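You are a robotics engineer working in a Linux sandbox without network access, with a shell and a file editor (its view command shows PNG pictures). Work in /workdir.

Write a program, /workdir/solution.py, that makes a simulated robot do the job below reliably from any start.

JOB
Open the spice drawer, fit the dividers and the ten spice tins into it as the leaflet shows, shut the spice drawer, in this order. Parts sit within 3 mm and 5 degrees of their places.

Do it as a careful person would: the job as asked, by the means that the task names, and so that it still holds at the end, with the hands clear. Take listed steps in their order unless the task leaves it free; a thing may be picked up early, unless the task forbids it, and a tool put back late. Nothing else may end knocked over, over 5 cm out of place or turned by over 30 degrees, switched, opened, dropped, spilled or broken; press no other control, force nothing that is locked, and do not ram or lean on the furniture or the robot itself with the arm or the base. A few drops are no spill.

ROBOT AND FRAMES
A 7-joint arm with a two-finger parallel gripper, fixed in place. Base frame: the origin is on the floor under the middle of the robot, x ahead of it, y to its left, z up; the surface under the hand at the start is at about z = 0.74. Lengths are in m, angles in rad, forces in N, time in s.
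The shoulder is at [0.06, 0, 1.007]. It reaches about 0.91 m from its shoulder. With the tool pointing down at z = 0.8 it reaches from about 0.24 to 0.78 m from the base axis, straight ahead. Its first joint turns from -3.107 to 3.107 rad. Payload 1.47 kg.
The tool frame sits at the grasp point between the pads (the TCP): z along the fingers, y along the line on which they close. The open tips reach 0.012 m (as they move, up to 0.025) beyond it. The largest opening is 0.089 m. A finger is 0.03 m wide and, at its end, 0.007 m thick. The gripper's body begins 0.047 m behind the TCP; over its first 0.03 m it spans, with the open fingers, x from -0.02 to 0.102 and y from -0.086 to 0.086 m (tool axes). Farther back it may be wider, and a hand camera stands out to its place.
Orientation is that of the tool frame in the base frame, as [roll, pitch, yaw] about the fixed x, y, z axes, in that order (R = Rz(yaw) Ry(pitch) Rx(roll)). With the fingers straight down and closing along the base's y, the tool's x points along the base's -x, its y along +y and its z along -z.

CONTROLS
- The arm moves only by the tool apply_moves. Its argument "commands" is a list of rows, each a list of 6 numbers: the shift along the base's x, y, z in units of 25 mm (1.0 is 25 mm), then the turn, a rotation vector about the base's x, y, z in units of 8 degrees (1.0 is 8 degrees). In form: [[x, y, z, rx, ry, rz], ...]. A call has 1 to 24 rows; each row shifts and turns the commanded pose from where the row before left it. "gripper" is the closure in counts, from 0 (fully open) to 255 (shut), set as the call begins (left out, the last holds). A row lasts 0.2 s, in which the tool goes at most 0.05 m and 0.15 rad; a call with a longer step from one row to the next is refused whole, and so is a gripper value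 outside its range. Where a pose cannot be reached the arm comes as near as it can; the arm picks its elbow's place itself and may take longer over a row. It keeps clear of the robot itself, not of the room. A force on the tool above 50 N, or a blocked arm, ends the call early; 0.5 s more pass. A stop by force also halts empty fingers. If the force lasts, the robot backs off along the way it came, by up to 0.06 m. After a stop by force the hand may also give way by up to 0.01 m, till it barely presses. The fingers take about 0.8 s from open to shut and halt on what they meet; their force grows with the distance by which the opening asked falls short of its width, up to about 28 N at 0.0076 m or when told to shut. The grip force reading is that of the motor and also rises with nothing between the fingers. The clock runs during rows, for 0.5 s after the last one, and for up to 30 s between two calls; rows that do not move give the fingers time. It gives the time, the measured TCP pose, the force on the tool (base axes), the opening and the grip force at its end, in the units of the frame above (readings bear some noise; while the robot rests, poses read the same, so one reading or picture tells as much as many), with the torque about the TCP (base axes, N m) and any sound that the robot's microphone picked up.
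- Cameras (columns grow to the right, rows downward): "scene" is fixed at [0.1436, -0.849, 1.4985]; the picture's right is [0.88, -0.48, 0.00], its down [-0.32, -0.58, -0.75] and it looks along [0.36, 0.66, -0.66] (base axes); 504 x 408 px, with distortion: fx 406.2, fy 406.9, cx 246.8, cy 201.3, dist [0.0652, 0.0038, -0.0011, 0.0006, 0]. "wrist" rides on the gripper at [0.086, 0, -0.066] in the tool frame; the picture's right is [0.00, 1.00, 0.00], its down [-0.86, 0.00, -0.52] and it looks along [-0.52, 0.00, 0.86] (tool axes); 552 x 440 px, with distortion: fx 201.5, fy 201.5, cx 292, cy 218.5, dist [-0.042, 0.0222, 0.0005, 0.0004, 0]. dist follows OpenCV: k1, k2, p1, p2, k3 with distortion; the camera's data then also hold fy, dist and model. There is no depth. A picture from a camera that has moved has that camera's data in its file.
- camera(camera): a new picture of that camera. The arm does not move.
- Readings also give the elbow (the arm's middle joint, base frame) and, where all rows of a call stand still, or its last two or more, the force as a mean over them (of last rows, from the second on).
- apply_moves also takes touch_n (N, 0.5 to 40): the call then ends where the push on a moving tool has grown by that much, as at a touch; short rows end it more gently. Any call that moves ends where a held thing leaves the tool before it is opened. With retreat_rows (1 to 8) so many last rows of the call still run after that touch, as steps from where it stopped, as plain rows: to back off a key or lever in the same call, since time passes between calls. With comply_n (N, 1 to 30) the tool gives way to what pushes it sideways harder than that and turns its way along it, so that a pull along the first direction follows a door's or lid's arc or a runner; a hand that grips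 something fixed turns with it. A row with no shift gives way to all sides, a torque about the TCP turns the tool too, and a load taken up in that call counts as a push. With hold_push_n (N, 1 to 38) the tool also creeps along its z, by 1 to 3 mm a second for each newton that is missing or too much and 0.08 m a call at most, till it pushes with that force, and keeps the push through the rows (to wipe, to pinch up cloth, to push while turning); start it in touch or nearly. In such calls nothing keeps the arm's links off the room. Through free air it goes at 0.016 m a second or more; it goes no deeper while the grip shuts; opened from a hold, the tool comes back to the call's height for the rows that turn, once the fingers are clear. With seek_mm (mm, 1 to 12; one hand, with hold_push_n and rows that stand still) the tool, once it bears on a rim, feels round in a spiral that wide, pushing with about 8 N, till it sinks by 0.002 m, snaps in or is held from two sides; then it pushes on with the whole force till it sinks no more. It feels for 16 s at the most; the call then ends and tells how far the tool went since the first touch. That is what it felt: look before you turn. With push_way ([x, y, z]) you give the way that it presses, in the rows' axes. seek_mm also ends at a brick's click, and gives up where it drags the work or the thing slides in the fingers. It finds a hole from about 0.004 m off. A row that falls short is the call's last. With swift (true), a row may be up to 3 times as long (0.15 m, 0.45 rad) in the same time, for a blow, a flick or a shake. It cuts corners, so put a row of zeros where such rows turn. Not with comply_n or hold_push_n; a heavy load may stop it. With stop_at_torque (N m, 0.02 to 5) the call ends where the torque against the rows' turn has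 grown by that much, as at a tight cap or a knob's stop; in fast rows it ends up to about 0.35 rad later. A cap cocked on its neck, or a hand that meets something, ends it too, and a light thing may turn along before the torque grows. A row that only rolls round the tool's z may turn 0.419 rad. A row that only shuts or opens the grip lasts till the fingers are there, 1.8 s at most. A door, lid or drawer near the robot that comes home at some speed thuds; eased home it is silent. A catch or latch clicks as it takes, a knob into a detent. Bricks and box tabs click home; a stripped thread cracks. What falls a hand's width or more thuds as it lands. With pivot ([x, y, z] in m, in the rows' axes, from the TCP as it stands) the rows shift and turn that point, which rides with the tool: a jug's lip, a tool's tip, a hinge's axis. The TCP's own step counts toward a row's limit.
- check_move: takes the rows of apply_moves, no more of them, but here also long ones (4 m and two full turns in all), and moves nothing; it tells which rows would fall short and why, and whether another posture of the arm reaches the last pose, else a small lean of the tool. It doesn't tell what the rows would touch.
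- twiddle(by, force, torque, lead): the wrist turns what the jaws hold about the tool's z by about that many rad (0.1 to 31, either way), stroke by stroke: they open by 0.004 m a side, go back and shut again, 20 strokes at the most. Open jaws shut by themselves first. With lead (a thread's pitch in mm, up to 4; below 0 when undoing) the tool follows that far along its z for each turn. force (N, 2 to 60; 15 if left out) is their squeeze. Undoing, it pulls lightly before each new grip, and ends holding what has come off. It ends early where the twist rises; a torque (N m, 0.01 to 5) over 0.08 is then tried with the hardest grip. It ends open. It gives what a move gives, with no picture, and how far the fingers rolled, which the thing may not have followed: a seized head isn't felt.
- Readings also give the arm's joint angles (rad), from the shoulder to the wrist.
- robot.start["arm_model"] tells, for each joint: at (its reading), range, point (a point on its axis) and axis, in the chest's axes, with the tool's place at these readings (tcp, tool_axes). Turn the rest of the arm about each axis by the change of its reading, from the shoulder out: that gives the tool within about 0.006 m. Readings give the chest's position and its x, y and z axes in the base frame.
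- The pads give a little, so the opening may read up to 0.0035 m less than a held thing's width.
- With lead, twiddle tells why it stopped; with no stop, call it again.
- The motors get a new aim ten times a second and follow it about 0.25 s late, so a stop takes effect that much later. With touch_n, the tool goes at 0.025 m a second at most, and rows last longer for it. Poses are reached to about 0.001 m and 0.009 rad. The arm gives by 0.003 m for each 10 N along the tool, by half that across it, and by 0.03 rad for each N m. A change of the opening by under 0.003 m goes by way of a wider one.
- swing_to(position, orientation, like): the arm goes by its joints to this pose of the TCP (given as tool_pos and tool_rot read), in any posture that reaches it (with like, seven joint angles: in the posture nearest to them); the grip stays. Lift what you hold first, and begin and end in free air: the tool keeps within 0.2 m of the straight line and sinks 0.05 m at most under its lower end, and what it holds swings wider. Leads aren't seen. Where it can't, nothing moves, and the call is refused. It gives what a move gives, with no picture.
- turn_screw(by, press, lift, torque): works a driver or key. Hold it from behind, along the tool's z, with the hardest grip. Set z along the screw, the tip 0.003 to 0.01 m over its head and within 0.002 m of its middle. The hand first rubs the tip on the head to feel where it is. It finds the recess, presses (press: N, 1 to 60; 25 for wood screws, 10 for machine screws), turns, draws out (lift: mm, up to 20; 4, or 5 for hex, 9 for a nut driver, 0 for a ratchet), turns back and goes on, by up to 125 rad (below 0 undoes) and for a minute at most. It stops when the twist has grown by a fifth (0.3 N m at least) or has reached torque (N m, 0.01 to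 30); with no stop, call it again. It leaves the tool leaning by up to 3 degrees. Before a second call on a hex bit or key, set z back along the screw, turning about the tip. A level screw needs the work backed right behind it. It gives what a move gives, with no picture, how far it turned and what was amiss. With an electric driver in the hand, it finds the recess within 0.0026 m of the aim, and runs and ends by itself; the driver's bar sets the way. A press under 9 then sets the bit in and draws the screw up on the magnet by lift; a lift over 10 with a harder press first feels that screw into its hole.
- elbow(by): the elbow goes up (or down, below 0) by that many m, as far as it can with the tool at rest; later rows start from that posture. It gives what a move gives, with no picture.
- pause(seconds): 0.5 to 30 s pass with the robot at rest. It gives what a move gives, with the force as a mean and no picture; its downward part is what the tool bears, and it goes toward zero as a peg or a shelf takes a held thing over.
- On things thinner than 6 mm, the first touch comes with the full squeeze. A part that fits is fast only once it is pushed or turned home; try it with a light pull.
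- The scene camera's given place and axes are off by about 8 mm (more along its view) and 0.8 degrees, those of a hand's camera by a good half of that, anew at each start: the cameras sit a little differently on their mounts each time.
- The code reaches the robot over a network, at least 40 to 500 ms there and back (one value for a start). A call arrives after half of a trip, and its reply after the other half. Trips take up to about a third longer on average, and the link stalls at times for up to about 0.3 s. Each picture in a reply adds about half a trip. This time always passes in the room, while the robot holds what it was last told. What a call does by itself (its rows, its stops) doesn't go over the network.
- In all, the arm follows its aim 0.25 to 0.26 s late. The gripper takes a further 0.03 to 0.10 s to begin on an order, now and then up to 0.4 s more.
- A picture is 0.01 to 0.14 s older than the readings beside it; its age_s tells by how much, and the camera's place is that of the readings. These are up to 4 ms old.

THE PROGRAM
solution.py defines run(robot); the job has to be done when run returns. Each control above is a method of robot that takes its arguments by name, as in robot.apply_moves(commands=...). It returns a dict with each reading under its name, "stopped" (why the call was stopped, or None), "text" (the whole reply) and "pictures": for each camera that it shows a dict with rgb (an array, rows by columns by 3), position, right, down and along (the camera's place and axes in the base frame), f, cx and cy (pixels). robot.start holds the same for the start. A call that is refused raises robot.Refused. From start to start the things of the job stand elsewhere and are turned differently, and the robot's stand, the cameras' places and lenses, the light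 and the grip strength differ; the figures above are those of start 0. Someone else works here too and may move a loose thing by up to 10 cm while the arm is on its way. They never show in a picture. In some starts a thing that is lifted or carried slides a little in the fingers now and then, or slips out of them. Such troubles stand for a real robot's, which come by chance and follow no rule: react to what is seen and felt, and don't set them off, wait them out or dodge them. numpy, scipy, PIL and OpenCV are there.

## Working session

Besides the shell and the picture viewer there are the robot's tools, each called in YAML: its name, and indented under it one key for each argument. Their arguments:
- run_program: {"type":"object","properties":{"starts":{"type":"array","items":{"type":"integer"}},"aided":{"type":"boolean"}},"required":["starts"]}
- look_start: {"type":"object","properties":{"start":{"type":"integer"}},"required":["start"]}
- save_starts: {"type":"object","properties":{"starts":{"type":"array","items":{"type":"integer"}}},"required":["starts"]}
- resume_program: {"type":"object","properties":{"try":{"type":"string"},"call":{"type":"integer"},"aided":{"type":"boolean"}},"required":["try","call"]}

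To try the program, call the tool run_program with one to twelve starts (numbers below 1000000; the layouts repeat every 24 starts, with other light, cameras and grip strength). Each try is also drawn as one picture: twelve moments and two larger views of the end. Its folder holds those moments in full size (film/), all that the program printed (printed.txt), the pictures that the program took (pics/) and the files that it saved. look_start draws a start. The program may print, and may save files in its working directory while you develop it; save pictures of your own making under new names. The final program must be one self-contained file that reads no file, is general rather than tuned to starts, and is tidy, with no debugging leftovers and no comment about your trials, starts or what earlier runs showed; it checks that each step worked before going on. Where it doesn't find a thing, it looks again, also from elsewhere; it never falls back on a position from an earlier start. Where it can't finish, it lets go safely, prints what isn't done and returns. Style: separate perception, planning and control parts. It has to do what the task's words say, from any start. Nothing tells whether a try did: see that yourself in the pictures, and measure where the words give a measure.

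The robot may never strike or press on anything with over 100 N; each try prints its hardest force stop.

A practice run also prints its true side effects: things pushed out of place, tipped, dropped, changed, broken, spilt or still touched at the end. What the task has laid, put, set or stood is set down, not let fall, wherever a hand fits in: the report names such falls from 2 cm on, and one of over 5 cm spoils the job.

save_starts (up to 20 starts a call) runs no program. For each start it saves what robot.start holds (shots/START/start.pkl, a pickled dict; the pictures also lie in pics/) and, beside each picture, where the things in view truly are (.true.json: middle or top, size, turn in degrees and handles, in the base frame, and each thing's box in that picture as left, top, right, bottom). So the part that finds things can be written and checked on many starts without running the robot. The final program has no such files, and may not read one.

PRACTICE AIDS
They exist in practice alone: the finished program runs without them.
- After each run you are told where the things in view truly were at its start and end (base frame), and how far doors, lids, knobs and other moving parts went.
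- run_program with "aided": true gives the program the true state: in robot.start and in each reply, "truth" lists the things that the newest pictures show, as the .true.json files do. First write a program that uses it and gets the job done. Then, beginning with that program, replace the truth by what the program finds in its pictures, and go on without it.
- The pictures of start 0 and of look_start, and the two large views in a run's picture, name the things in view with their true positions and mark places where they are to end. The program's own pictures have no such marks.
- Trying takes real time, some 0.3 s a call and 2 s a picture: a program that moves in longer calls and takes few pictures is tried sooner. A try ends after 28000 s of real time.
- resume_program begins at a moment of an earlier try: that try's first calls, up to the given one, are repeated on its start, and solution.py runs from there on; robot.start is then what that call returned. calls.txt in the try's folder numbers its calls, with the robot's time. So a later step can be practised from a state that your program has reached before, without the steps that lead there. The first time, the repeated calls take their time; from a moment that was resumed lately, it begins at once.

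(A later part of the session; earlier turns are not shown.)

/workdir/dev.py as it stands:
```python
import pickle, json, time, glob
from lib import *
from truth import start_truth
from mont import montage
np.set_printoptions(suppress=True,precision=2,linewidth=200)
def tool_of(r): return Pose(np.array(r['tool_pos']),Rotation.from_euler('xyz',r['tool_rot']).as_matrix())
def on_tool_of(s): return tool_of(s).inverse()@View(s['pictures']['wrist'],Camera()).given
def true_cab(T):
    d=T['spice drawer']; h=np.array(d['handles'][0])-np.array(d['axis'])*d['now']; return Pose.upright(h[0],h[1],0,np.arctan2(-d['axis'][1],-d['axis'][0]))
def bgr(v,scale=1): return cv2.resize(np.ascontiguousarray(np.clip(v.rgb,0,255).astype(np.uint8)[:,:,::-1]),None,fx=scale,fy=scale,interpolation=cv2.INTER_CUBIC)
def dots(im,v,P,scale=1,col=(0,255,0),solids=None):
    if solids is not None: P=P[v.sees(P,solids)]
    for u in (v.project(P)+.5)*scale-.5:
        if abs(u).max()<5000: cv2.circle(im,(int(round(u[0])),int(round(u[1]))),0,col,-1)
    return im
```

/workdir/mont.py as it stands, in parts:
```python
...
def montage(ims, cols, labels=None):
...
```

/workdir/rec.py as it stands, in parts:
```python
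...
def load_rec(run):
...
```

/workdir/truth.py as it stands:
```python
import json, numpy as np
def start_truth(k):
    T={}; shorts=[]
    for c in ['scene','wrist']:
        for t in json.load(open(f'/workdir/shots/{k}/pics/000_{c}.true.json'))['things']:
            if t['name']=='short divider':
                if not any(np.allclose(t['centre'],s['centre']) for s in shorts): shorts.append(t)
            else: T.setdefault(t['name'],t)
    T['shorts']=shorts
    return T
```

```bash
cd /workdir && for s in 33 39; do echo == $s; tail -22 runs/012_start$s/dev.txt | cut -c1-230; done
```

```text
== 33
      #91 t214 to [182.2 533.  897.4] err [-0.9 -0.3  0.6] [-0.1 -0.1 -0.2] F[0.4, -0.4, -0.6] T[0.04, 0.01, -0.03] w6.2 q3 -0.18 q7 2.25 long divider in tool [60.1 -0.2 43.1] tilt 0 
      > see_held_divider P[58.9  0.7 43. ]y180.0 0.3130 #91
        = fit_held moved [-0.7 -0.7  0.5] [ 0.   0.4 -0. ] sup 0.98 err[-1.   0.8 -0. ] (0.1s)
        > check_slide . [<<run_path>.Box object at 0x7f097ca63ad0>] #92
          = measure_slide 175.54 sup 0.88 n 261 true [0.175] (0.1s)
          = measure_slide 167.85 sup 0.30 n 258 true [0.175] (0.1s)
          = measure_slide 163.93 sup 0.28 n 259 true [0.175] (0.1s)
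      < see_held_divider P[59.7  0.  42.8]y180.0
      #93 t217 to [181.4 533.  866.9] err [-0.6 -0.3 -0.8] [ 0.2 -0.1 -0.1] F[-0.8, 0.1, -0.9] T[0.01, 0.01, 0.03] w6.2 q3 -0.17 q7 2.26 long divider in tool [60.2  0.3 42.5] tilt 0 
      #94 t222 to [181.4 533.  846.9] err [-0.7 -0.6  0.8] [ 0.2 -0.3 -0. ] F[0.1, 0.3, 0.1] T[-0.03, -0.12, 0.07] w6.2 q3 -0.17 q7 2.27 long divider in tool [59.8  0.3 43.2] tilt 0 
      > ease_in P[59.7  0.  42.8]y180.0 #94
        #95 t224 to [181.2 532.8 846.4] err [ 0.4 -0.4  0.5] [ 0.4 -0.1  0.1] F[0.84, 1.41, 0.62] T[0.14, 0.0, 0.08] w6.2 q3 -0.17 q7 2.27 long divider in tool [60.   0.3 43.1] tilt 1 
      < ease_in True
      #96 t228 to [181.3 532.8 805.4] err [ 0.8 -0.1  4. ] [-0.1 -0.2 -0.1] F[1.0, 1.8, 1.3] T[-0.01, -0.06, 0.0] w6.2 q3 -0.17 q7 2.28 long divider in tool [59.  -0.1 42.9] tilt 0 STOP row 14: the force on the tool changed b
    < insert_divider True
    > press_home  #96
      #98 t230 to [181.4 532.7 841.3] err [0.1 0.2 0.1] [-0.1  0.2 -0.1] F[-0.2, -0.7, -0.2] T[0.02, 0.06, 0.01] w17.9 q3 -0.16 q7 2.26 
      #100 t233 to [181.4 532.8 820.3] err [-0.   0.6  8.7] [ 0.2  0.1 -0.1] F[0.6, 0.2, 0.2] T[-0.02, -0.01, -0.02] w0.1 q3 -0.16 q7 2.27 STOP row 8: the force on the tool changed by
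      #101 t234 to [181.4 532.8 869. ] err [ 1.5 -0.  -1. ] [-0.1  0.1  0.1] F[0.7, -0.6, 0.2] T[0.0, -0.02, -0.03] w0.1 q3 -0.16 q7 2.26 
    < press_home False
> withdraw  #101
  #102 t236 to [ 182.9  532.8 1030. ] err [0.9 0.1 1.1] [ 0.2 -0.  -0. ] F[0.2, 1.2, -0.2] T[0.02, 0.03, 0.01] w0.1 q3 -0.15 q7 2.20 
== 39
          = measure_slide 164.00 sup 0.25 n 275 true [0.1712] (0.1s)
          = measure_slide 161.34 sup 0.37 n 276 true [0.1712] (0.1s)
      < see_held_divider P[30.5  0.2 37.4]y-180.0
      #202 t402 to [ 470.  -116.3  868.3] err [2.1 0.8 2.6] [0.1 0.1 0.1] F[0.1, -1.0, -0.3] T[0.02, 0.0, -0.02] w6.0 q3 -0.43 q7 -0.34 short divider in tool [30.8 -0.3 37.4] tilt 0 
      #203 t406 to [ 470.  -116.3  848.3] err [-0.2  0.3  7.6] [0.1 0.1 0.1] F[0.4, 0.3, -0.4] T[-0.01, -0.03, 0.01] w6.0 q3 -0.44 q7 -0.37 short divider in tool [31.1  0.2 37.5] tilt 0 STOP row 17: the force on the tool changed b
      > ease_in P[30.5  0.2 37.4]y-180.0 #203
        #204 t408 to [ 470.4 -116.1  855.2] err [-0.3 -0.   0.3] [-0. -0.  0.] F[0.99, -0.13, 0.89] T[0.03, -0.02, -0.01] w6.0 q3 -0.44 q7 -0.38 short divider in tool [30.8  0.  37.1] tilt 0 
        #205 t409 to [ 471.1 -116.1  853.7] err [-2.   1.  -0.7] [-0.   0.1  0. ] F[1.49, -0.34, 0.39] T[0.0, -0.02, 0.0] w6.0 q3 -0.44 q7 -0.38 short divider in tool [30.7  0.  37.5] tilt 0 
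        #206 t411 to [ 471.  -115.7  852. ] err [-1.1  0.   1.1] [0.1 0.1 0. ] F[0.24, -0.29, -0.42] T[-0.03, 0.0, 0.0] w6.0 q3 -0.44 q7 -0.38 short divider in tool [30.9  0.5 37.7] tilt 0 
        #207 t412 to [ 470.7 -115.8  850.8] err [-0.2 -0.9  1.2] [0.1 0.1 0.1] F[-0.4, -0.12, -0.04] T[-0.02, 0.02, 0.01] w6.0 q3 -0.45 q7 -0.39 short divider in tool [30.4 -0.4 37.4] tilt 0 
        #208 t413 to [ 470.5 -116.1  849.7] err [ 0.7 -0.2  0.2] [0.1 0.1 0.1] F[-0.62, 0.04, -0.21] T[0.03, -0.03, -0.03] w6.0 q3 -0.45 q7 -0.39 short divider in tool [30.7 -0.  37.4] tilt 0 
        #209 t415 to [ 470.  -116.1  848.3] err [-0.5 -0.2  0.5] [ 0.1 -0.2  0. ] F[1.6, -0.45, 0.65] T[0.03, -0.05, 0.04] w6.0 q3 -0.45 q7 -0.40 short divider in tool [31.2 -0.1 37.6] tilt 0 
      < ease_in True
      #210 t419 to [ 469.9 -116.1  806.8] err [ 1.2 -0.3  3.9] [ 0.1 -0.   0. ] F[-0.1, 0.8, 0.8] T[0.0, -0.02, -0.02] w6.0 q3 -0.43 q7 -0.56 short divider in tool [30.7 -0.2 37.3] tilt 0 STOP row 14: the force on the tool changed
    < insert_divider True
    > press_home  #210
      #212 t421 to [ 470.2 -116.2  841.3] err [ 0.8 -0.8  0. ] [-0. -0. -0.] F[0.1, -0.6, -0.4] T[0.0, 0.02, -0.04] w17.9 q3 -0.45 q7 -0.42 
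      #214 t424 to [ 470.4 -116.4  820.3] err [ 0.1 -0.6  8.8] [ 0.1 -0.  -0.1] F[-0.1, 1.5, 1.0] T[-0.04, 0.04, -0.06] w0.0 q3 -0.45 q7 -0.47 STOP row 8: the force on the tool changed by
      #215 t425 to [ 470.4 -116.5  869.1] err [-0.9 -2.2  0.6] [-0.  -0.1  0. ] F[0.3, -0.5, -0.1] T[-0.01, 0.02, 0.0] w0.0 q3 -0.45 q7 -0.35 
    < press_home False
> withdraw  #215
  #216 t427 to [ 469.5 -118.7 1030. ] err [ 1.1 -1.   1.7] [0. 0. 0.] F[-0.8, -0.5, 0.7] T[-0.01, -0.01, 0.0] w0.0 q3 -0.35 q7 -0.23 
```

```bash
cd /workdir && echo == 37; tail -50 runs/012_start37/dev.txt | cut -c1-200
```

```text
== 37
    > look_from -0.1000 0.3000 1.0000 3.1416 #82
      #83 t187 to [ 406.5  429.8 1000. ] err [-3.1 -2.5  0.2] [0.1 0.2 0. ] F[-0.1, 0.56, -0.24] T[-0.02, 0.0, 0.0] w88.7 q3 0.07 q7 0.90 
    = locate_tins poppy seed err[ 0.  -0.5  0. ] salt err[ 0.  -1.2  0. ] mint err[-1.  -0.9  0. ] turmeric err[ 0.1 -0.7  0. ] sumac err[-0.2 -0.6  0. ] curry err[ 0.3 -0.1  0. ] basil err[ 0.2 -0.8 
    > look_from -0.1200 -0.2000 0.9500 1.5708 #84
      #85 t194 to [386.4 -70.2 950. ] err [ 1.3  1.4 -0.2] [-0.1  0.1  0.1] F[0.8, -0.8, -0.2] T[-0.01, 0.01, 0.03] w88.7 q3 -0.39 q7 1.54 
    > look_from -0.1500 -0.5000 0.9500 2.3000 #86
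      #87 t197 to [ 356.3 -370.2  950. ] err [-1.5  2.1 -1.2] [ 0.1  0.  -0.3] F[-0.19, -0.18, -0.11] T[0.02, 0.03, 0.0] w88.7 q3 -1.16 q7 -0.10 
    = locate_tins poppy seed err[ 0.  -0.5  0. ] mint err[-0.8 -1.   0. ] salt err[-0.4 -0.8  0. ] basil err[ 0.1 -0.1  0. ] turmeric err[-0.2 -1.1  0. ] paprika err[-0.2 -0.3  0. ] sumac err[-0.2 -0.
  = plan_rack_place P[452.9 436.9   0. ]y-2.5 (0.1s)
  = tins_to_move ['sumac'] (0.4s)
  > park_tin sumac #88
    > take_tin sumac . #88
      #89 t206 to [460.8 187.4 870.7] err [2.6 1.9 0. ] [-0.1 -0.   0.3] F[0.1, -0.3, -0.7] T[-0.01, -0.01, -0.03] w63.9 q3 -0.40 q7 -0.02 
      > spot_tin sumac 0.1500 #89
        = locate_tins sumac err[-0.7 -0.6  0. ] (0.4s)
      < spot_tin True
      > take P[460.3 187.4 810.7]y25.1 0.0460 0.0640 #90
        #91 t208 to [460.3 187.4 840.7] err [1.2 0.5 1.2] [-0.1 -0.   0.3] F[-0.3, 0.2, 0.2] T[-0.05, 0.01, 0.0] w63.9 q3 -0.39 q7 -0.05 
        #92 t210 to [460.3 187.4 810.7] err [-1.1 -0.5  0.3] [-0.1 -0.   0.2] F[0.5, 1.0, -0.4] T[-0.01, -0.03, 0.0] w63.9 q3 -0.37 q7 -0.08 
      < take True
    < take_tin P[ 1.1  0.1 41.3]y180.0
    #94 t218 to [567.2 388.9 836.3] err [ 0.6 -1.4 -1.1] [ 0.1  0.2 -0.1] F[0.1, -0.8, -0.7] T[0.0, 0.0, 0.01] w45.4 q3 -0.15 q7 -1.77 sumac tin in tool [ 2.1 -0.2 41.2] tilt 0 
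    > set_tin_down sumac P[567.2 388.9 811.3]y135.1 P[ 1.1  0.1 41.3]y180.0 0.0020 #94
      #95 t220 to [567.2 388.9 815.3] err [-0.8 -1.  -0.4] [ 0.1  0.2 -0.1] F[0.6, 0.3, -1.1] T[0.01, -0.03, 0.03] w45.4 q3 -0.15 q7 -1.77 sumac tin in tool [ 1.6 -0.2 40.9] tilt 0 
      #96 t221 to [567.2 388.9 807.3] err [ 0.  -0.2  3.8] [ 0.   0.  -0.1] F[0.9, -0.2, 0.5] T[0.04, -0.02, -0.01] w45.4 q3 -0.15 q7 -1.77 sumac tin in tool [ 1.6  0.  41.1] tilt 0 STOP row 4: the fo
      #98 t224 to [567.1 388.8 871.1] err [ 0.4 -0.7  1.3] [ 0.1  0.1 -0.1] F[-0.6, 0.2, -0.1] T[-0.03, 0.01, -0.01] w54.1 q3 -0.14 q7 -1.76 
    < set_tin_down True
  > find_tins [paprika,basil,salt,sumac] #98
    > look_from -0.0900 -0.0600 1.0000 3.1416 #98
      #99 t229 to [ 416.4   69.8 1000. ] err [-0.7  2.5 -0.8] [ 0.2  0.1 -0.1] F[-0.1, -0.52, -0.37] T[-0.01, 0.04, 0.01] w89.1 q3 -0.36 q7 0.34 
    > look_from -0.0600 -0.3800 1.0000 2.5000 #100
      #101 t232 to [ 446.3 -250.2 1000. ] err [-0.1  0.8 -1.3] [ 0.1  0.  -0.1] F[0.28, -0.78, 0.31] T[-0.02, -0.05, -0.01] w89.1 q3 -0.85 q7 0.12 
    > look_from 0.0600 -0.3600 1.0000 1.5708 #102
      #103 t236 to [ 566.3 -230.2 1000. ] err [-1.7 -1.2  0. ] [0.1 0.  0.1] F[0.34, -0.22, -0.01] T[0.01, -0.01, -0.01] w89.1 q3 -0.87 q7 0.93 
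    = locate_tins poppy seed err[ 0.1 -0.3  0. ] salt err[-0.  -1.3  0. ] mint err[-0.8 -0.6  0. ] turmeric err[ 0.2 -0.7  0. ] basil err[ 0.2 -0.6  0. ] curry err[ 0.8 -0.3  0. ] cinnamon err[-0.1 -0
    > look_from -0.1000 0.3000 1.0000 3.1416 #104
      #105 t243 to [ 406.5  429.8 1000. ] err [0.8 0.4 0.1] [ 0.  -0.1 -0.3] F[-0.21, 0.61, -0.02] T[-0.01, 0.04, 0.02] w89.1 q3 -0.26 q7 0.85 
    = locate_tins poppy seed err[ 0.1 -0.3  0. ] salt err[-0.  -1.3  0. ] mint err[-0.8 -0.6  0. ] turmeric err[ 0.2 -0.7  0. ] basil err[ 0.2 -0.6  0. ] curry err[ 0.4 -0.3  0. ] paprika err[-0.1 -0.
    > look_from -0.1200 -0.2000 0.9500 1.5708 #106
      #107 t250 to [386.4 -70.2 950. ] err [-0.9 -0.4  2.1] [ 0.1  0.3 -0.1] F[0.7, 0.0, 0.0] T[0.03, 0.01, 0.03] w89.1 q3 -0.64 q7 1.67 
    > look_from -0.1500 -0.5000 0.9500 2.3000 #108
      #109 t253 to [ 356.3 -370.2  950. ] err [ 0.8 -0.4 -0.1] [ 0.3 -0.   0. ] F[0.0, 0.4, 0.3] T[-0.04, 0.01, 0.03] w89.1 q3 -1.54 q7 0.40 
    = locate_tins poppy seed err[ 0.1 -0.3  0. ] mint err[-0.4 -0.7  0. ] salt err[-0.3 -1.   0. ] basil err[ 0.1 -0.3  0. ] turmeric err[ 0.1 -0.7  0. ] paprika err[-0.3 -0.4  0. ] pepper err[-0.5 -1
    > look_from 0.1200 -0.3000 0.9800 1.2000 #110
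      > go_home  #110
        #111 t259 to [ 357.1 -370.6 1040. ] err [ 0.5  0.8 -0.3] [-0.1 -0.1  0. ] F[0.6, 0.1, 0.8] T[-0.06, 0.05, -0.01] w89.1 q3 -1.40 q7 0.34 
      #113 t267 to [ 626.3 -170.2  980. ] err [1.  0.8 0.5] [ 0.   0.1 -0.1] F[0.4, -0.4, -0.5] T[-0.02, 0.02, -0.01] w89.1 q3 -0.37 q7 1.56 
    = locate_tins poppy seed err[ 0.1 -0.2  0. ] mint err[-0.4 -0.7  0. ] salt err[-0.3 -1.   0. ] basil err[ 0. -0.  0.] turmeric err[ 0.1 -0.7  0. ] paprika err[-0.3 -0.4  0. ] pepper err[-0.5 -1.1 
> withdraw  #114
  #115 t273 to [ 627.3 -169.4 1030. ] err [-0.8  1.   0.2] [-0.  -0.1 -0. ] F[0.3, 0.8, -0.3] T[0.02, -0.01, 0.0] w89.1 q3 -0.37 q7 1.57 
```

```bash
cd /workdir && echo == 44; tail -60 runs/012_start44/dev.txt | cut -c1-200
```

```text
== 44
        = locate_tins  (0.2s)
      < spot_tin False
      > find_tins [paprika,basil,salt,sumac] #72
        > look_from -0.0900 -0.0600 1.0000 3.1416 #72
          #73 t153 to [ 466.6  -29.8 1000. ] err [-1.8  1.2 -1.4] [ 0.1  0.  -0. ] F[-0.66, 0.47, -0.02] T[0.0, 0.02, -0.02] w88.6 q3 -0.27 q7 -0.02 
        > look_from -0.0600 -0.3800 1.0000 2.5000 #74
          #75 t156 to [ 497.1 -349.7 1000. ] err [-0.8 -1.5 -0.9] [-0.  -0.1 -0.1] F[-0.09, -0.89, 0.08] T[0.02, 0.0, 0.02] w88.6 q3 -0.65 q7 -0.18 
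        > look_from 0.0600 -0.3600 1.0000 1.5708 #76
          #77 t159 to [ 617.  -329.6 1000. ] err [ 0.2  0.7 -0.9] [ 0.1 -0.2  0.1] F[0.34, -0.03, 0.13] T[-0.02, -0.03, 0.0] w88.6 q3 -0.67 q7 0.84 
        = locate_tins paprika err[0.5 0.4 0. ] curry err[0.6 0.3 0. ] poppy seed err[0.6 0.4 0. ] salt err[-0.  -0.3  0. ] mint err[0.7 0.8 0. ] turmeric err[0.6 0.9 0. ] sumac err[0.7 0.8 0. ] pepper
      #79 t166 to [ 565.7 -159.1  870.7] err [-0.9  0.7  0.1] [ 0.1 -0.  -0.2] F[-0.2, -0.6, -0.8] T[-0.01, -0.01, -0.01] w63.8 q3 -0.47 q7 -0.39 
      > spot_tin cinnamon 0.1500 #79
        = locate_tins  (0.3s)
      < spot_tin False
      > find_tins [paprika,basil,salt,sumac] #80
        > look_from -0.0900 -0.0600 1.0000 3.1416 #80
          #81 t169 to [ 466.6  -29.8 1000. ] err [ 1.6 -0.  -1.1] [ 0.1 -0.2 -0.2] F[-0.43, 0.2, -0.44] T[0.01, -0.02, 0.01] w88.8 q3 -0.32 q7 -0.00 
        > look_from -0.0600 -0.3800 1.0000 2.5000 #82
          #83 t172 to [ 497.1 -349.7 1000. ] err [1.1 0.2 0.4] [ 0.  -0.1  0.1] F[0.03, -0.45, 0.05] T[0.02, -0.01, -0.01] w88.8 q3 -0.69 q7 -0.19 
        > look_from 0.0600 -0.3600 1.0000 1.5708 #84
          #85 t175 to [ 617.  -329.6 1000. ] err [-0.5  2.3  2.1] [-0.1  0.  -0.1] F[-0.6, 0.0, -0.4] T[0.0, 0.01, 0.01] w88.8 q3 -0.71 q7 0.83 
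        = locate_tins paprika err[0.5 0.3 0. ] curry err[0.8 0.3 0. ] salt err[ 0.1 -0.2  0. ] poppy seed err[0.5 0.3 0. ] mint err[0.6 0.6 0. ] turmeric err[0.7 0.7 0. ] sumac err[0.9 0.5 0. ] pepper
      #87 t181 to [ 565.8 -159.1  870.7] err [ 0.8 -0.5  2.5] [ 0.2  0.2 -0.1] F[0.4, -0.8, 0.5] T[0.0, 0.04, 0.0] w64.0 q3 -0.51 q7 -0.41 
      > spot_tin cinnamon 0.1500 #87
        = locate_tins  (0.3s)
      < spot_tin False
      > find_tins [paprika,basil,salt,sumac] #88
        > look_from -0.0900 -0.0600 1.0000 3.1416 #88
          #89 t185 to [ 466.6  -29.8 1000. ] err [ 1.2  0.7 -0.4] [-0.  -0.1 -0.1] F[-0.45, 0.38, 0.02] T[-0.01, -0.02, -0.02] w88.8 q3 -0.36 q7 0.01 
        > look_from -0.0600 -0.3800 1.0000 2.5000 #90
          #91 t188 to [ 497.1 -349.7 1000. ] err [0.1 2.5 0.2] [0.1 0.  0. ] F[0.25, -0.76, 0.14] T[-0.01, -0.02, -0.01] w88.8 q3 -0.72 q7 -0.19 
        > look_from 0.0600 -0.3600 1.0000 1.5708 #92
          #93 t191 to [ 617.  -329.6 1000. ] err [-1.6 -1.7 -1.6] [ 0.1 -0.1  0. ] F[-1.2, -0.8, 0.6] T[0.0, 0.0, 0.01] w88.8 q3 -0.73 q7 0.82 
        = locate_tins paprika err[0.5 0.6 0. ] curry err[0.5 0.2 0. ] poppy seed err[0.6 0.4 0. ] salt err[-0. -0.  0.] mint err[0.7 1.1 0. ] turmeric err[0.8 0.9 0. ] sumac err[0.9 0.7 0. ] pepper er
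      #95 t198 to [ 565.7 -159.   870.7] err [-0.9  1.8  1.1] [ 0.  -0.3  0.1] F[1.2, 0.7, 0.8] T[-0.04, 0.01, 0.01] w64.0 q3 -0.52 q7 -0.41 
      > spot_tin cinnamon 0.1500 #95
        = locate_tins  (0.2s)
      < spot_tin False
      > find_tins [paprika,basil,salt,sumac] #96
        > look_from -0.0900 -0.0600 1.0000 3.1416 #96
          #97 t201 to [ 466.6  -29.8 1000. ] err [-0.  -1.1 -0.1] [-0.1 -0.2  0. ] F[-0.59, 0.22, 0.18] T[-0.04, 0.02, -0.03] w88.7 q3 -0.43 q7 0.02 
        > look_from -0.0600 -0.3800 1.0000 2.5000 #98
          #99 t204 to [ 497.1 -349.7 1000. ] err [-0.5  1.8 -0.9] [ 0.  -0.  -0.2] F[-0.03, -0.55, -0.12] T[0.0, 0.03, 0.0] w88.7 q3 -0.74 q7 -0.20 
        > look_from 0.0600 -0.3600 1.0000 1.5708 #100
          #101 t207 to [ 617.  -329.6 1000. ] err [-1.  -0.6 -0.3] [0.1 0.  0.1] F[0.34, 0.05, -0.05] T[0.03, -0.01, 0.01] w88.7 q3 -0.78 q7 0.80 
        = locate_tins paprika err[0.6 0.5 0. ] curry err[0.7 0.3 0. ] poppy seed err[0.8 0.4 0. ] salt err[ 0.2 -0.1  0. ] mint err[0.8 0.8 0. ] turmeric err[0.9 0.8 0. ] sumac err[0.9 0.6 0. ] pepper
      #103 t214 to [ 565.8 -159.2  870.7] err [ 0.8 -1.8 -1. ] [-0.1 -0.1  0.1] F[-0.5, 0.3, -1.1] T[0.03, -0.02, -0.02] w63.9 q3 -0.59 q7 -0.44 
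      > spot_tin cinnamon 0.1500 #103
        = locate_tins  (0.2s)
      < spot_tin False
      > find_tins [paprika,basil,salt,sumac] #104
        > look_from -0.0900 -0.0600 1.0000 3.1416 #104
          #105 t217 to [ 466.6  -29.8 1000. ] err [-1.2  0.7 -1. ] [-0.2  0.1  0. ] F[-0.48, 0.66, -0.31] T[0.05, 0.0, 0.0] w88.8 q3 -0.43 q7 0.03 
        > look_from -0.0600 -0.3800 1.0000 2.5000 #106
          #107 t220 to [ 497.1 -349.7 1000. ] err [-0.6 -1.   2.4] [-0.1 -0.1 -0. ] F[0.08, -0.14, 0.34] T[-0.02, 0.01, -0.03] w88.8 q3 -0.81 q7 -0.22 
        > look_from 0.0600 -0.3600 1.0000 1.5708 #108
          #109 t223 to [ 617.  -329.6 1000. ] err [1.9 0.3 0.7] [-0.1  0.1  0.1] F[-0.5, 0.0, 1.0] T[-0.03, -0.01, -0.02] w88.8 q3 -0.80 q7 0.81 
        = locate_tins paprika err[0.6 0.4 0. ] curry err[0.8 0.3 0. ] poppy seed err[0.6 0.4 0. ] salt err[ 0.1 -0.1  0. ] mint err[0.6 0.5 0. ] turmeric err[0.8 0.8 0. ] sumac err[0.9 0.5 0. ] pepper
> withdraw  #110
  #111 t227 to [ 618.9 -329.3 1030. ] err [0.4 0.3 0. ] [-0.1 -0.1  0.1] F[-0.1, 0.1, 0.3] T[0.0, 0.03, -0.02] w88.8 q3 -0.78 q7 0.83 
```

```bash
cd /workdir && cat rec.py && cat t31.py && cat mont.py && ls runs/012_start44/pics | tail -30 && ls runs/012_start44
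```

```text
from dev import *
def load_rec(run):
    out=[]
    with open(f'runs/{run}/rec.pkl','rb') as f:
        while True:
            try: n,k,r=pickle.load(f)
            except EOFError: break
            if r.get('pictures'):
                r['pictures']={c:{**p,'rgb':cv2.imdecode(p['rgb'],1)} for c,p in r['pictures'].items()}
            out.append((n,k,r))
    return out
from rec import *
import ast
def state_of(run,n): 
    import solution
    return solution.unplain(ast.literal_eval(open(f'runs/{run}/state_{n}.txt').read()))
ims=[]
for run,n0,idx in (('011_start46',158,(168,191)),('011_start22',172,(188,215))):
    R=load_rec(run); st=state_of(run,n0); cam=Camera(); cam.error=st['error']; ot=Pose(st['on_tool'].p,st['on_tool'].R)
    for i in idx:
        n,k,r=R[i]; v=View(r['pictures']['wrist'],cam,ot,0.045)
        t=min(r['truth'],key=lambda t:np.linalg.norm(v.tool.p-t['centre']))
        pose=Pose.upright(*t['centre'],hand_angles(v.tool)[0])
        P,_=tin_outline(pose.local(v.eye))
        im=bgr(v,4); dots(im,v,pose.world(P),4,solids=[])
        ims.append(im[4*120:4*340,4*180:4*400])
cv2.imwrite('o.png',montage(ims,2))
import cv2, numpy as np
def montage(ims, cols, labels=None):
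    h=max(i.shape[0] for i in ims); w=max(i.shape[1] for i in ims)
    rows=(len(ims)+cols-1)//cols
    out=np.zeros((rows*h,cols*w,3),np.uint8)
    for k,i in enumerate(ims):
        r,c=divmod(k,cols); out[r*h:r*h+i.shape[0],c*w:c*w+i.shape[1]]=i
        if labels: cv2.putText(out,str(labels[k]),(c*w+4,r*h+18),0,0.6,(0,255,255),2)
    return out
104_wrist.json
104_wrist.png
106_wrist.json
106_wrist.png
109_wrist.json
109_wrist.png
111_wrist.json
111_wrist.png
114_wrist.json
114_wrist.png
116_wrist.json
116_wrist.png
118_wrist.json
118_wrist.png
121_wrist.json
121_wrist.png
123_wrist.json
123_wrist.png
125_wrist.json
125_wrist.png
127_wrist.json
127_wrist.png
130_wrist.json
130_wrist.png
132_wrist.json
132_wrist.png
134_wrist.json
134_wrist.png
136_wrist.json
136_wrist.png
calls.txt
dev.txt
film
film.png
pics
printed.txt
rec.pkl
solution.py
```

```bash
cd /workdir && grep -h -A2 "> press_home" runs/012*/dev.txt | grep STOP | cut -c1-90 | awk '{print $0}' | head -60
```

```text
      #64 t157 to [505.5  79.2 820.3] err [ 0.2 -0.2  6.1] [ 0.1  0.  -0.1] F[0.5, 0.4, 0.
      #85 t198 to [476.5 176.  820.3] err [0.4 0.6 6. ] [-0.  -0.1 -0.1] F[-0.1, -0.4, 0.6
      #102 t234 to [477.8 111.7 820.3] err [0.3 0.4 6. ] [-0.  -0.1  0.1] F[-1.0, -0.3, 0.
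      #123 t273 to [479.6  47.6 820.3] err [0.3 0.4 5.8] [ 0.2 -0.1 -0. ] F[-0.8, 0.3, 1.7
      #140 t307 to [483.  -16.7 820.3] err [ 0.1 -0.4  6. ] [ 0.2  0.  -0.1] F[-0.9, 0.5, 
      #120 t245 to [555.6 -67.8 820.3] err [ 0.4 -1.1  6. ] [-0.2  0.1  0. ] F[-0.3, -0.1,
      #139 t279 to [525.2  27.6 820.3] err [ 0.6 -0.1  6. ] [-0.  -0.  -0.1] F[0.2, -0.1, 
      #161 t315 to [528.4 -37.5 820.3] err [0.2 0.1 5.9] [-0.1  0.1 -0.1] F[0.4, 0.2, 0.8]
      #178 t347 to [ 529.5 -101.4  820.3] err [ 1.  -0.1  6.1] [-0.  0.  0.] F[-0.7, -0.9,
      #204 t389 to [ 530.  -164.7  820.3] err [0.9 0.1 6.1] [-0.1 -0.1 -0.1] F[0.6, 0.1, 0
      #92 t215 to [504.7  80.1 820.3] err [ 0.8 -0.5  6.1] [ 0.  -0.1 -0. ] F[0.6, -0.2, 0
      #115 t259 to [477.7 176.3 820.3] err [-1.   0.5  5.8] [-0.1  0.4  0. ] F[0.7, 0.3, 0
      #136 t300 to [478.9 112.4 820.3] err [0.6 0.1 6.1] [-0.  -0.  -0.1] F[-0.2, 0.6, 0.6
      #153 t336 to [479.7  48.1 820.3] err [0.3 0.5 5.8] [-0.  -0.  -0.1] F[-0.8, 0.3, -0.
      #170 t372 to [477.7 -16.2 820.3] err [1.2 0.4 5.9] [ 0.1 -0.1  0. ] F[-0.8, -0.5, 1.
      #89 t204 to [253.  460.4 820.3] err [0.8 0.1 6.5] [ 0.2 -0.2 -0.1] F[-0.5, 0.0, 1.0]
      #115 t253 to [209.8 460.7 820.3] err [0.1 0.1 5.9] [-0.  0.  0.] F[0.0, 0.1, 0.4] T[
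      #142 t303 to [260.  415.8 820.3] err [0.4 0.5 6.1] [ 0.2  0.1 -0.1] F[0.3, 0.2, -0.1
      #170 t353 to [304.1 371.7 820.3] err [0.2 0.4 5.9] [0.1 0.  0. ] F[0.6, 0.7, -0.1] T
      #150 t322 to [556.7 -20.9 820.3] err [-0.7 -0.4  6.4] [ 0.  -0.3 -0. ] F[0.4, -0.5, 
      #171 t365 to [525.3  76.3 820.3] err [ 2.1 -0.4  6. ] [0.  0.  0.1] F[-0.3, 0.3, 0.9
      #192 t406 to [530.   12.7 820.3] err [ 0.1 -0.3  5.8] [ 0.1  0.  -0.1] F[-1.0, -0.8,
      #221 t460 to [531.8 -52.5 820.3] err [ 0.1 -0.3  6. ] [ 0.1  0.1 -0.1] F[-0.9, 0.4, 
      #251 t521 to [ 530.7 -116.3  820.3] err [ 0.  -0.7  6. ] [0.1 0.1 0. ] F[-1.4, 1.4, 
      #100 t233 to [181.4 532.8 820.3] err [-0.   0.6  8.7] [ 0.2  0.1 -0.1] F[0.6, 0.2, 0
      #128 t267 to [506.  -19.7 820.3] err [ 0.5 -0.4  6. ] [ 0.1 -0.3 -0.1] F[0.2, 0.3, 0
      #147 t304 to [474.7  76.8 820.3] err [0.6 0.2 6.1] [ 0.1  0.  -0. ] F[0.1, 0.1, 0.8]
      #169 t343 to [476.3  11.8 820.3] err [2.1 0.4 5.9] [-0.1  0.1  0. ] F[0.0, 0.6, 0.4]
      #191 t383 to [475.6 -55.2 820.3] err [1.8 0.4 6.1] [ 0.1 -0.  -0. ] F[-0.1, -0.9, -0
      #214 t424 to [ 470.4 -116.4  820.3] err [ 0.1 -0.6  8.8] [ 0.1 -0.  -0.1] F[-0.1, 1.
      #93 t190 to [505.2 -70.3 820.3] err [ 0.8 -0.4  6.1] [-0.1  0.2 -0. ] F[0.4, -0.9, 0
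      #114 t229 to [476.5  27.  820.3] err [ 1.4 -0.2  6. ] [-0.  -0.1 -0.1] F[-1.0, -0.2,
      #135 t262 to [479.4 -37.  820.3] err [-0.2  0.3  5.8] [-0.1 -0.1 -0. ] F[-0.6, -0.6,
      #156 t296 to [ 481.9 -101.5  820.3] err [ 0.5 -0.   6. ] [ 0.1  0.  -0. ] F[-0.5, 0.
      #173 t326 to [ 483.5 -165.4  820.3] err [ 0.2 -0.8  5.9] [ 0.  -0.1  0.1] F[-0.3, 0.
```

```bash
cd /workdir && cat dev.py | head -60 && cat > t40.py <<'E'
from rec import *
R=load_rec('012_start44'); R2=load_rec('012_start37')
ims=[cv2.cvtColor(R[80][2]['pictures']['wrist']['rgb'],cv2.COLOR_RGB2BGR), cv2.cvtColor(R2[106][2]['pictures']['wrist']['rgb'],cv2.COLOR_RGB2BGR)]
cv2.imwrite('o.png',cv2.resize(montage(ims,2),None,fx=1.5,fy=1.5,interpolation=cv2.INTER_CUBIC))
E
python t40.py
```

```text
import pickle, json, time, glob
from lib import *
from truth import start_truth
from mont import montage
np.set_printoptions(suppress=True,precision=2,linewidth=200)
def tool_of(r): return Pose(np.array(r['tool_pos']),Rotation.from_euler('xyz',r['tool_rot']).as_matrix())
def on_tool_of(s): return tool_of(s).inverse()@View(s['pictures']['wrist'],Camera()).given
def true_cab(T):
    d=T['spice drawer']; h=np.array(d['handles'][0])-np.array(d['axis'])*d['now']; return Pose.upright(h[0],h[1],0,np.arctan2(-d['axis'][1],-d['axis'][0]))
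def bgr(v,scale=1): return cv2.resize(np.ascontiguousarray(np.clip(v.rgb,0,255).astype(np.uint8)[:,:,::-1]),None,fx=scale,fy=scale,interpolation=cv2.INTER_CUBIC)
def dots(im,v,P,scale=1,col=(0,255,0),solids=None):
    if solids is not None: P=P[v.sees(P,solids)]
    for u in (v.project(P)+.5)*scale-.5:
        if abs(u).max()<5000: cv2.circle(im,(int(round(u[0])),int(round(u[1]))),0,col,-1)
    return im
```

View /workdir/o.png

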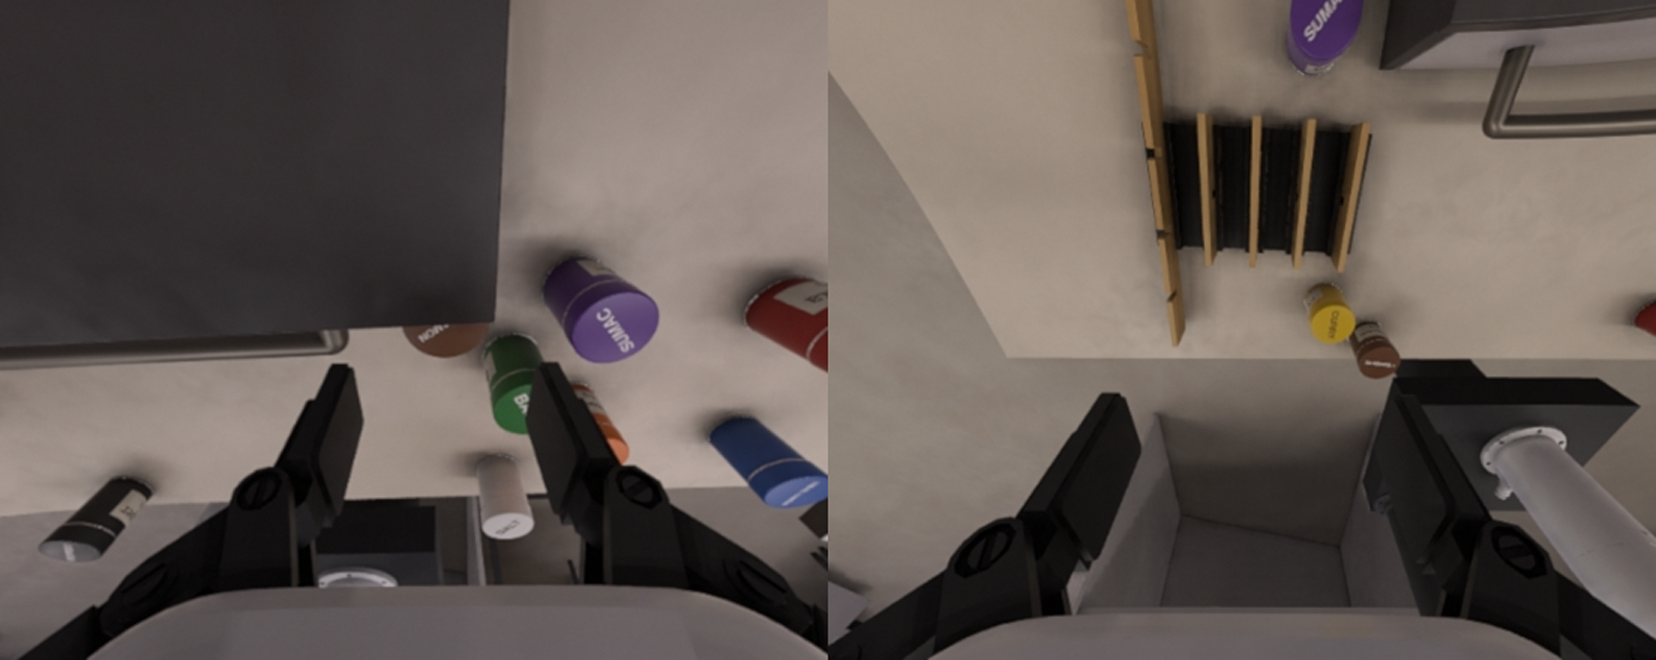

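```bash
cd /workdir && grep -n -A22 "> insert_divider 0" runs/012_start42/dev.txt | cut -c1-200 | head -40; python slips.py $(cd runs; ls -d 012* 011*) | grep -i divider | cut -c1-220
```

```text
248:    > insert_divider 0 P[-0.6  0.3 29.1]y180.0 #151
249-      #152 t338 to [504.9 -20.8 899.1] err [0.7 0.2 0.5] [-0.2  0.1  0.2] F[0.1, -0.4, -0.9] T[0.0, -0.01, 0.01] w6.1 q3 -0.07 q7 1.53 long divider in tool [ 0.2 -0.5 32.6] tilt 0 
250-      > see_held_divider P[-0.6  0.3 29.1]y180.0 0.3130 #152
251-        = fit_held moved [-0.3 -0.2  1.8] [ 0.  -5.2  0. ] sup 1.00 err[-0.4  0.2  5.4] (0.1s)
252-        > check_slide . [<<run_path>.Box object at 0x7f0248ccf6b0>] #153
253-          = measure_slide 175.92 sup 0.91 n 269 true [0.175] (0.1s)
254-          = measure_slide 167.95 sup 0.48 n 264 true [0.175] (0.1s)
255-          = measure_slide 164.10 sup 0.33 n 263 true [0.175] (0.1s)
256-      < see_held_divider P[-0.3  0.1 27.3]y180.0
257-      #154 t340 to [504.3 -18.  866.7] err [ 1.  -0.2 -0.5] [ 0.1 -0.2  0.1] F[-0.1, 0.2, -0.8] T[-0.01, 0.01, -0.02] w6.1 q3 -0.06 q7 1.65 long divider in tool [-0.1  0.4 32.3] tilt 5 
258-      #155 t346 to [504.3 -18.  846.7] err [ 0.4  0.4 -0.5] [ 0.1 -0.3 -0.1] F[0.3, -0.7, 0.1] T[-0.03, -0.01, -0.09] w6.1 q3 -0.06 q7 1.66 long divider in tool [-0.6 -0.2 32.3] tilt 5 
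259-      > ease_in P[-0.3  0.1 27.3]y180.0 #155
260-        #156 t347 to [504.4 -18.  845.9] err [ 0.4  0.7 -0.5] [-0.3 -0.2 -0. ] F[0.33, 0.37, 0.72] T[-0.15, 0.0, -0.11] w6.1 q3 -0.06 q7 1.67 long divider in tool [-0.5 -0.1 32.5] tilt 5 
261-      < ease_in True
262-      #157 t349 to [504.4 -17.9 805.2] err [ 0.6  0.3 31.9] [-0.1 -0.2 -0. ] F[0.9, 1.1, 0.6] T[-0.05, 0.0, -0.06] w6.1 q3 -0.06 q7 1.67 long divider in tool [ 0.3  0.1 32.3] tilt 9 STOP row 6: th
263-      #158 t351 to [504.5 -17.8 805.2] err [ 0.9  0.1 31.9] [ 0.  -0.2 -0.1] F[0.1, -0.3, 0.5] T[0.02, 0.0, -0.07] w6.1 q3 -0.06 q7 1.67 long divider in tool [ 0.3 -0.5 32.3] tilt 9 STOP row 3: th
264-      #159 t352 to [504.7 -17.8 805.2] err [ 1.5  0.1 32.1] [0.1 0.1 0. ] F[1.4, -0.5, 0.3] T[-0.14, -0.04, -0.28] w6.1 q3 -0.06 q7 1.66 long divider in tool [ 0.3  0.1 32.5] tilt 8 STOP row 3: th
265-      #160 t354 to [505.1 -17.8 867.7] err [-0.7  0.2 -0.7] [0.2 0.2 0.2] F[0.1, -0.8, -0.4] T[-0.08, -0.04, -0.08] w6.1 q3 -0.06 q7 1.65 long divider in tool [ 0.5  0.3 32.2] tilt 8 
266-      #161 t355 to [504.3 -18.  897.2] err [-0.3  0.1  0.2] [0.2 0.1 0.4] F[-0.2, 0.1, -0.3] T[0.01, 0.01, -0.01] w6.1 q3 -0.06 q7 1.63 long divider in tool [ 0.2 -0.1 32.5] tilt 8 
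267-      > see_held_divider P[-0.3  0.1 27.3]y180.0 0.3130 #161
268-        = fit_held moved [-0.3  0.1 -0.5] [-0.   3.4 -0. ] sup 0.98 err[-1.   1.2  4.4] (0.1s)
269-        > check_slide . [<<run_path>.Box object at 0x7f0248ccfcb0>] #162
270-          = measure_slide 175.66 sup 0.93 n 264 true [0.175] (0.1s)
011_start22 82 short divider lift# 3 dt 1.3 rows 3 dz 27 slide [-9.11 -1.55 27.39] tilt 0 w 0.0  landed [-10.   1.   0.]
011_start94 82 short divider lift# 3 dt 1.3 rows 3 dz 23 slide [-3.21 -0.06 16.5 ] tilt 4 w 0.0057  landed 
011_start94 83 short divider lift# 3 dt 2.7 rows 15 dz 75 slide [ 1.95  6.41 80.53] tilt 90 w 0.0 stopped in row 4: the held thing left the too landed [ 5. -7. -5.]
012_start24 147 short divider lift# 9 dt 5.1 rows 16 dz 103 slide [-0.49  0.69  2.56] tilt 3 w 0.0058  landed 
012_start28 100 short divider lift# 6 dt 5.2 rows 14 dz 101 slide [-0.51  0.16  3.31] tilt 4 w 0.0058  landed 
012_start30 78 long divider lift# 4 dt 6.5 rows 20 dz 102 slide [-0.57 -0.48  2.9 ] tilt 2 w 0.006  landed 
012_start30 179 short divider lift# 8 dt 3.7 rows 17 dz 119 slide [-37.64 -56.08 119.65] tilt 7 w 0.0002 stopped in row 8: the held thing left the too landed [-28. -48.  -1.]
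012_start35 99 long divider lift# 6 dt 3.3 rows 19 dz 128 slide [ -5.79 -24.65 133.6 ] tilt 90 w 0.0 stopped in row 7: the held thing left the too landed [  1. -18.  -5.]
012_start42 152 long divider lift# 10 dt 6.0 rows 18 dz 102 slide [-0.02 -0.52  3.5 ] tilt 0 w 0.0061  landed 
```

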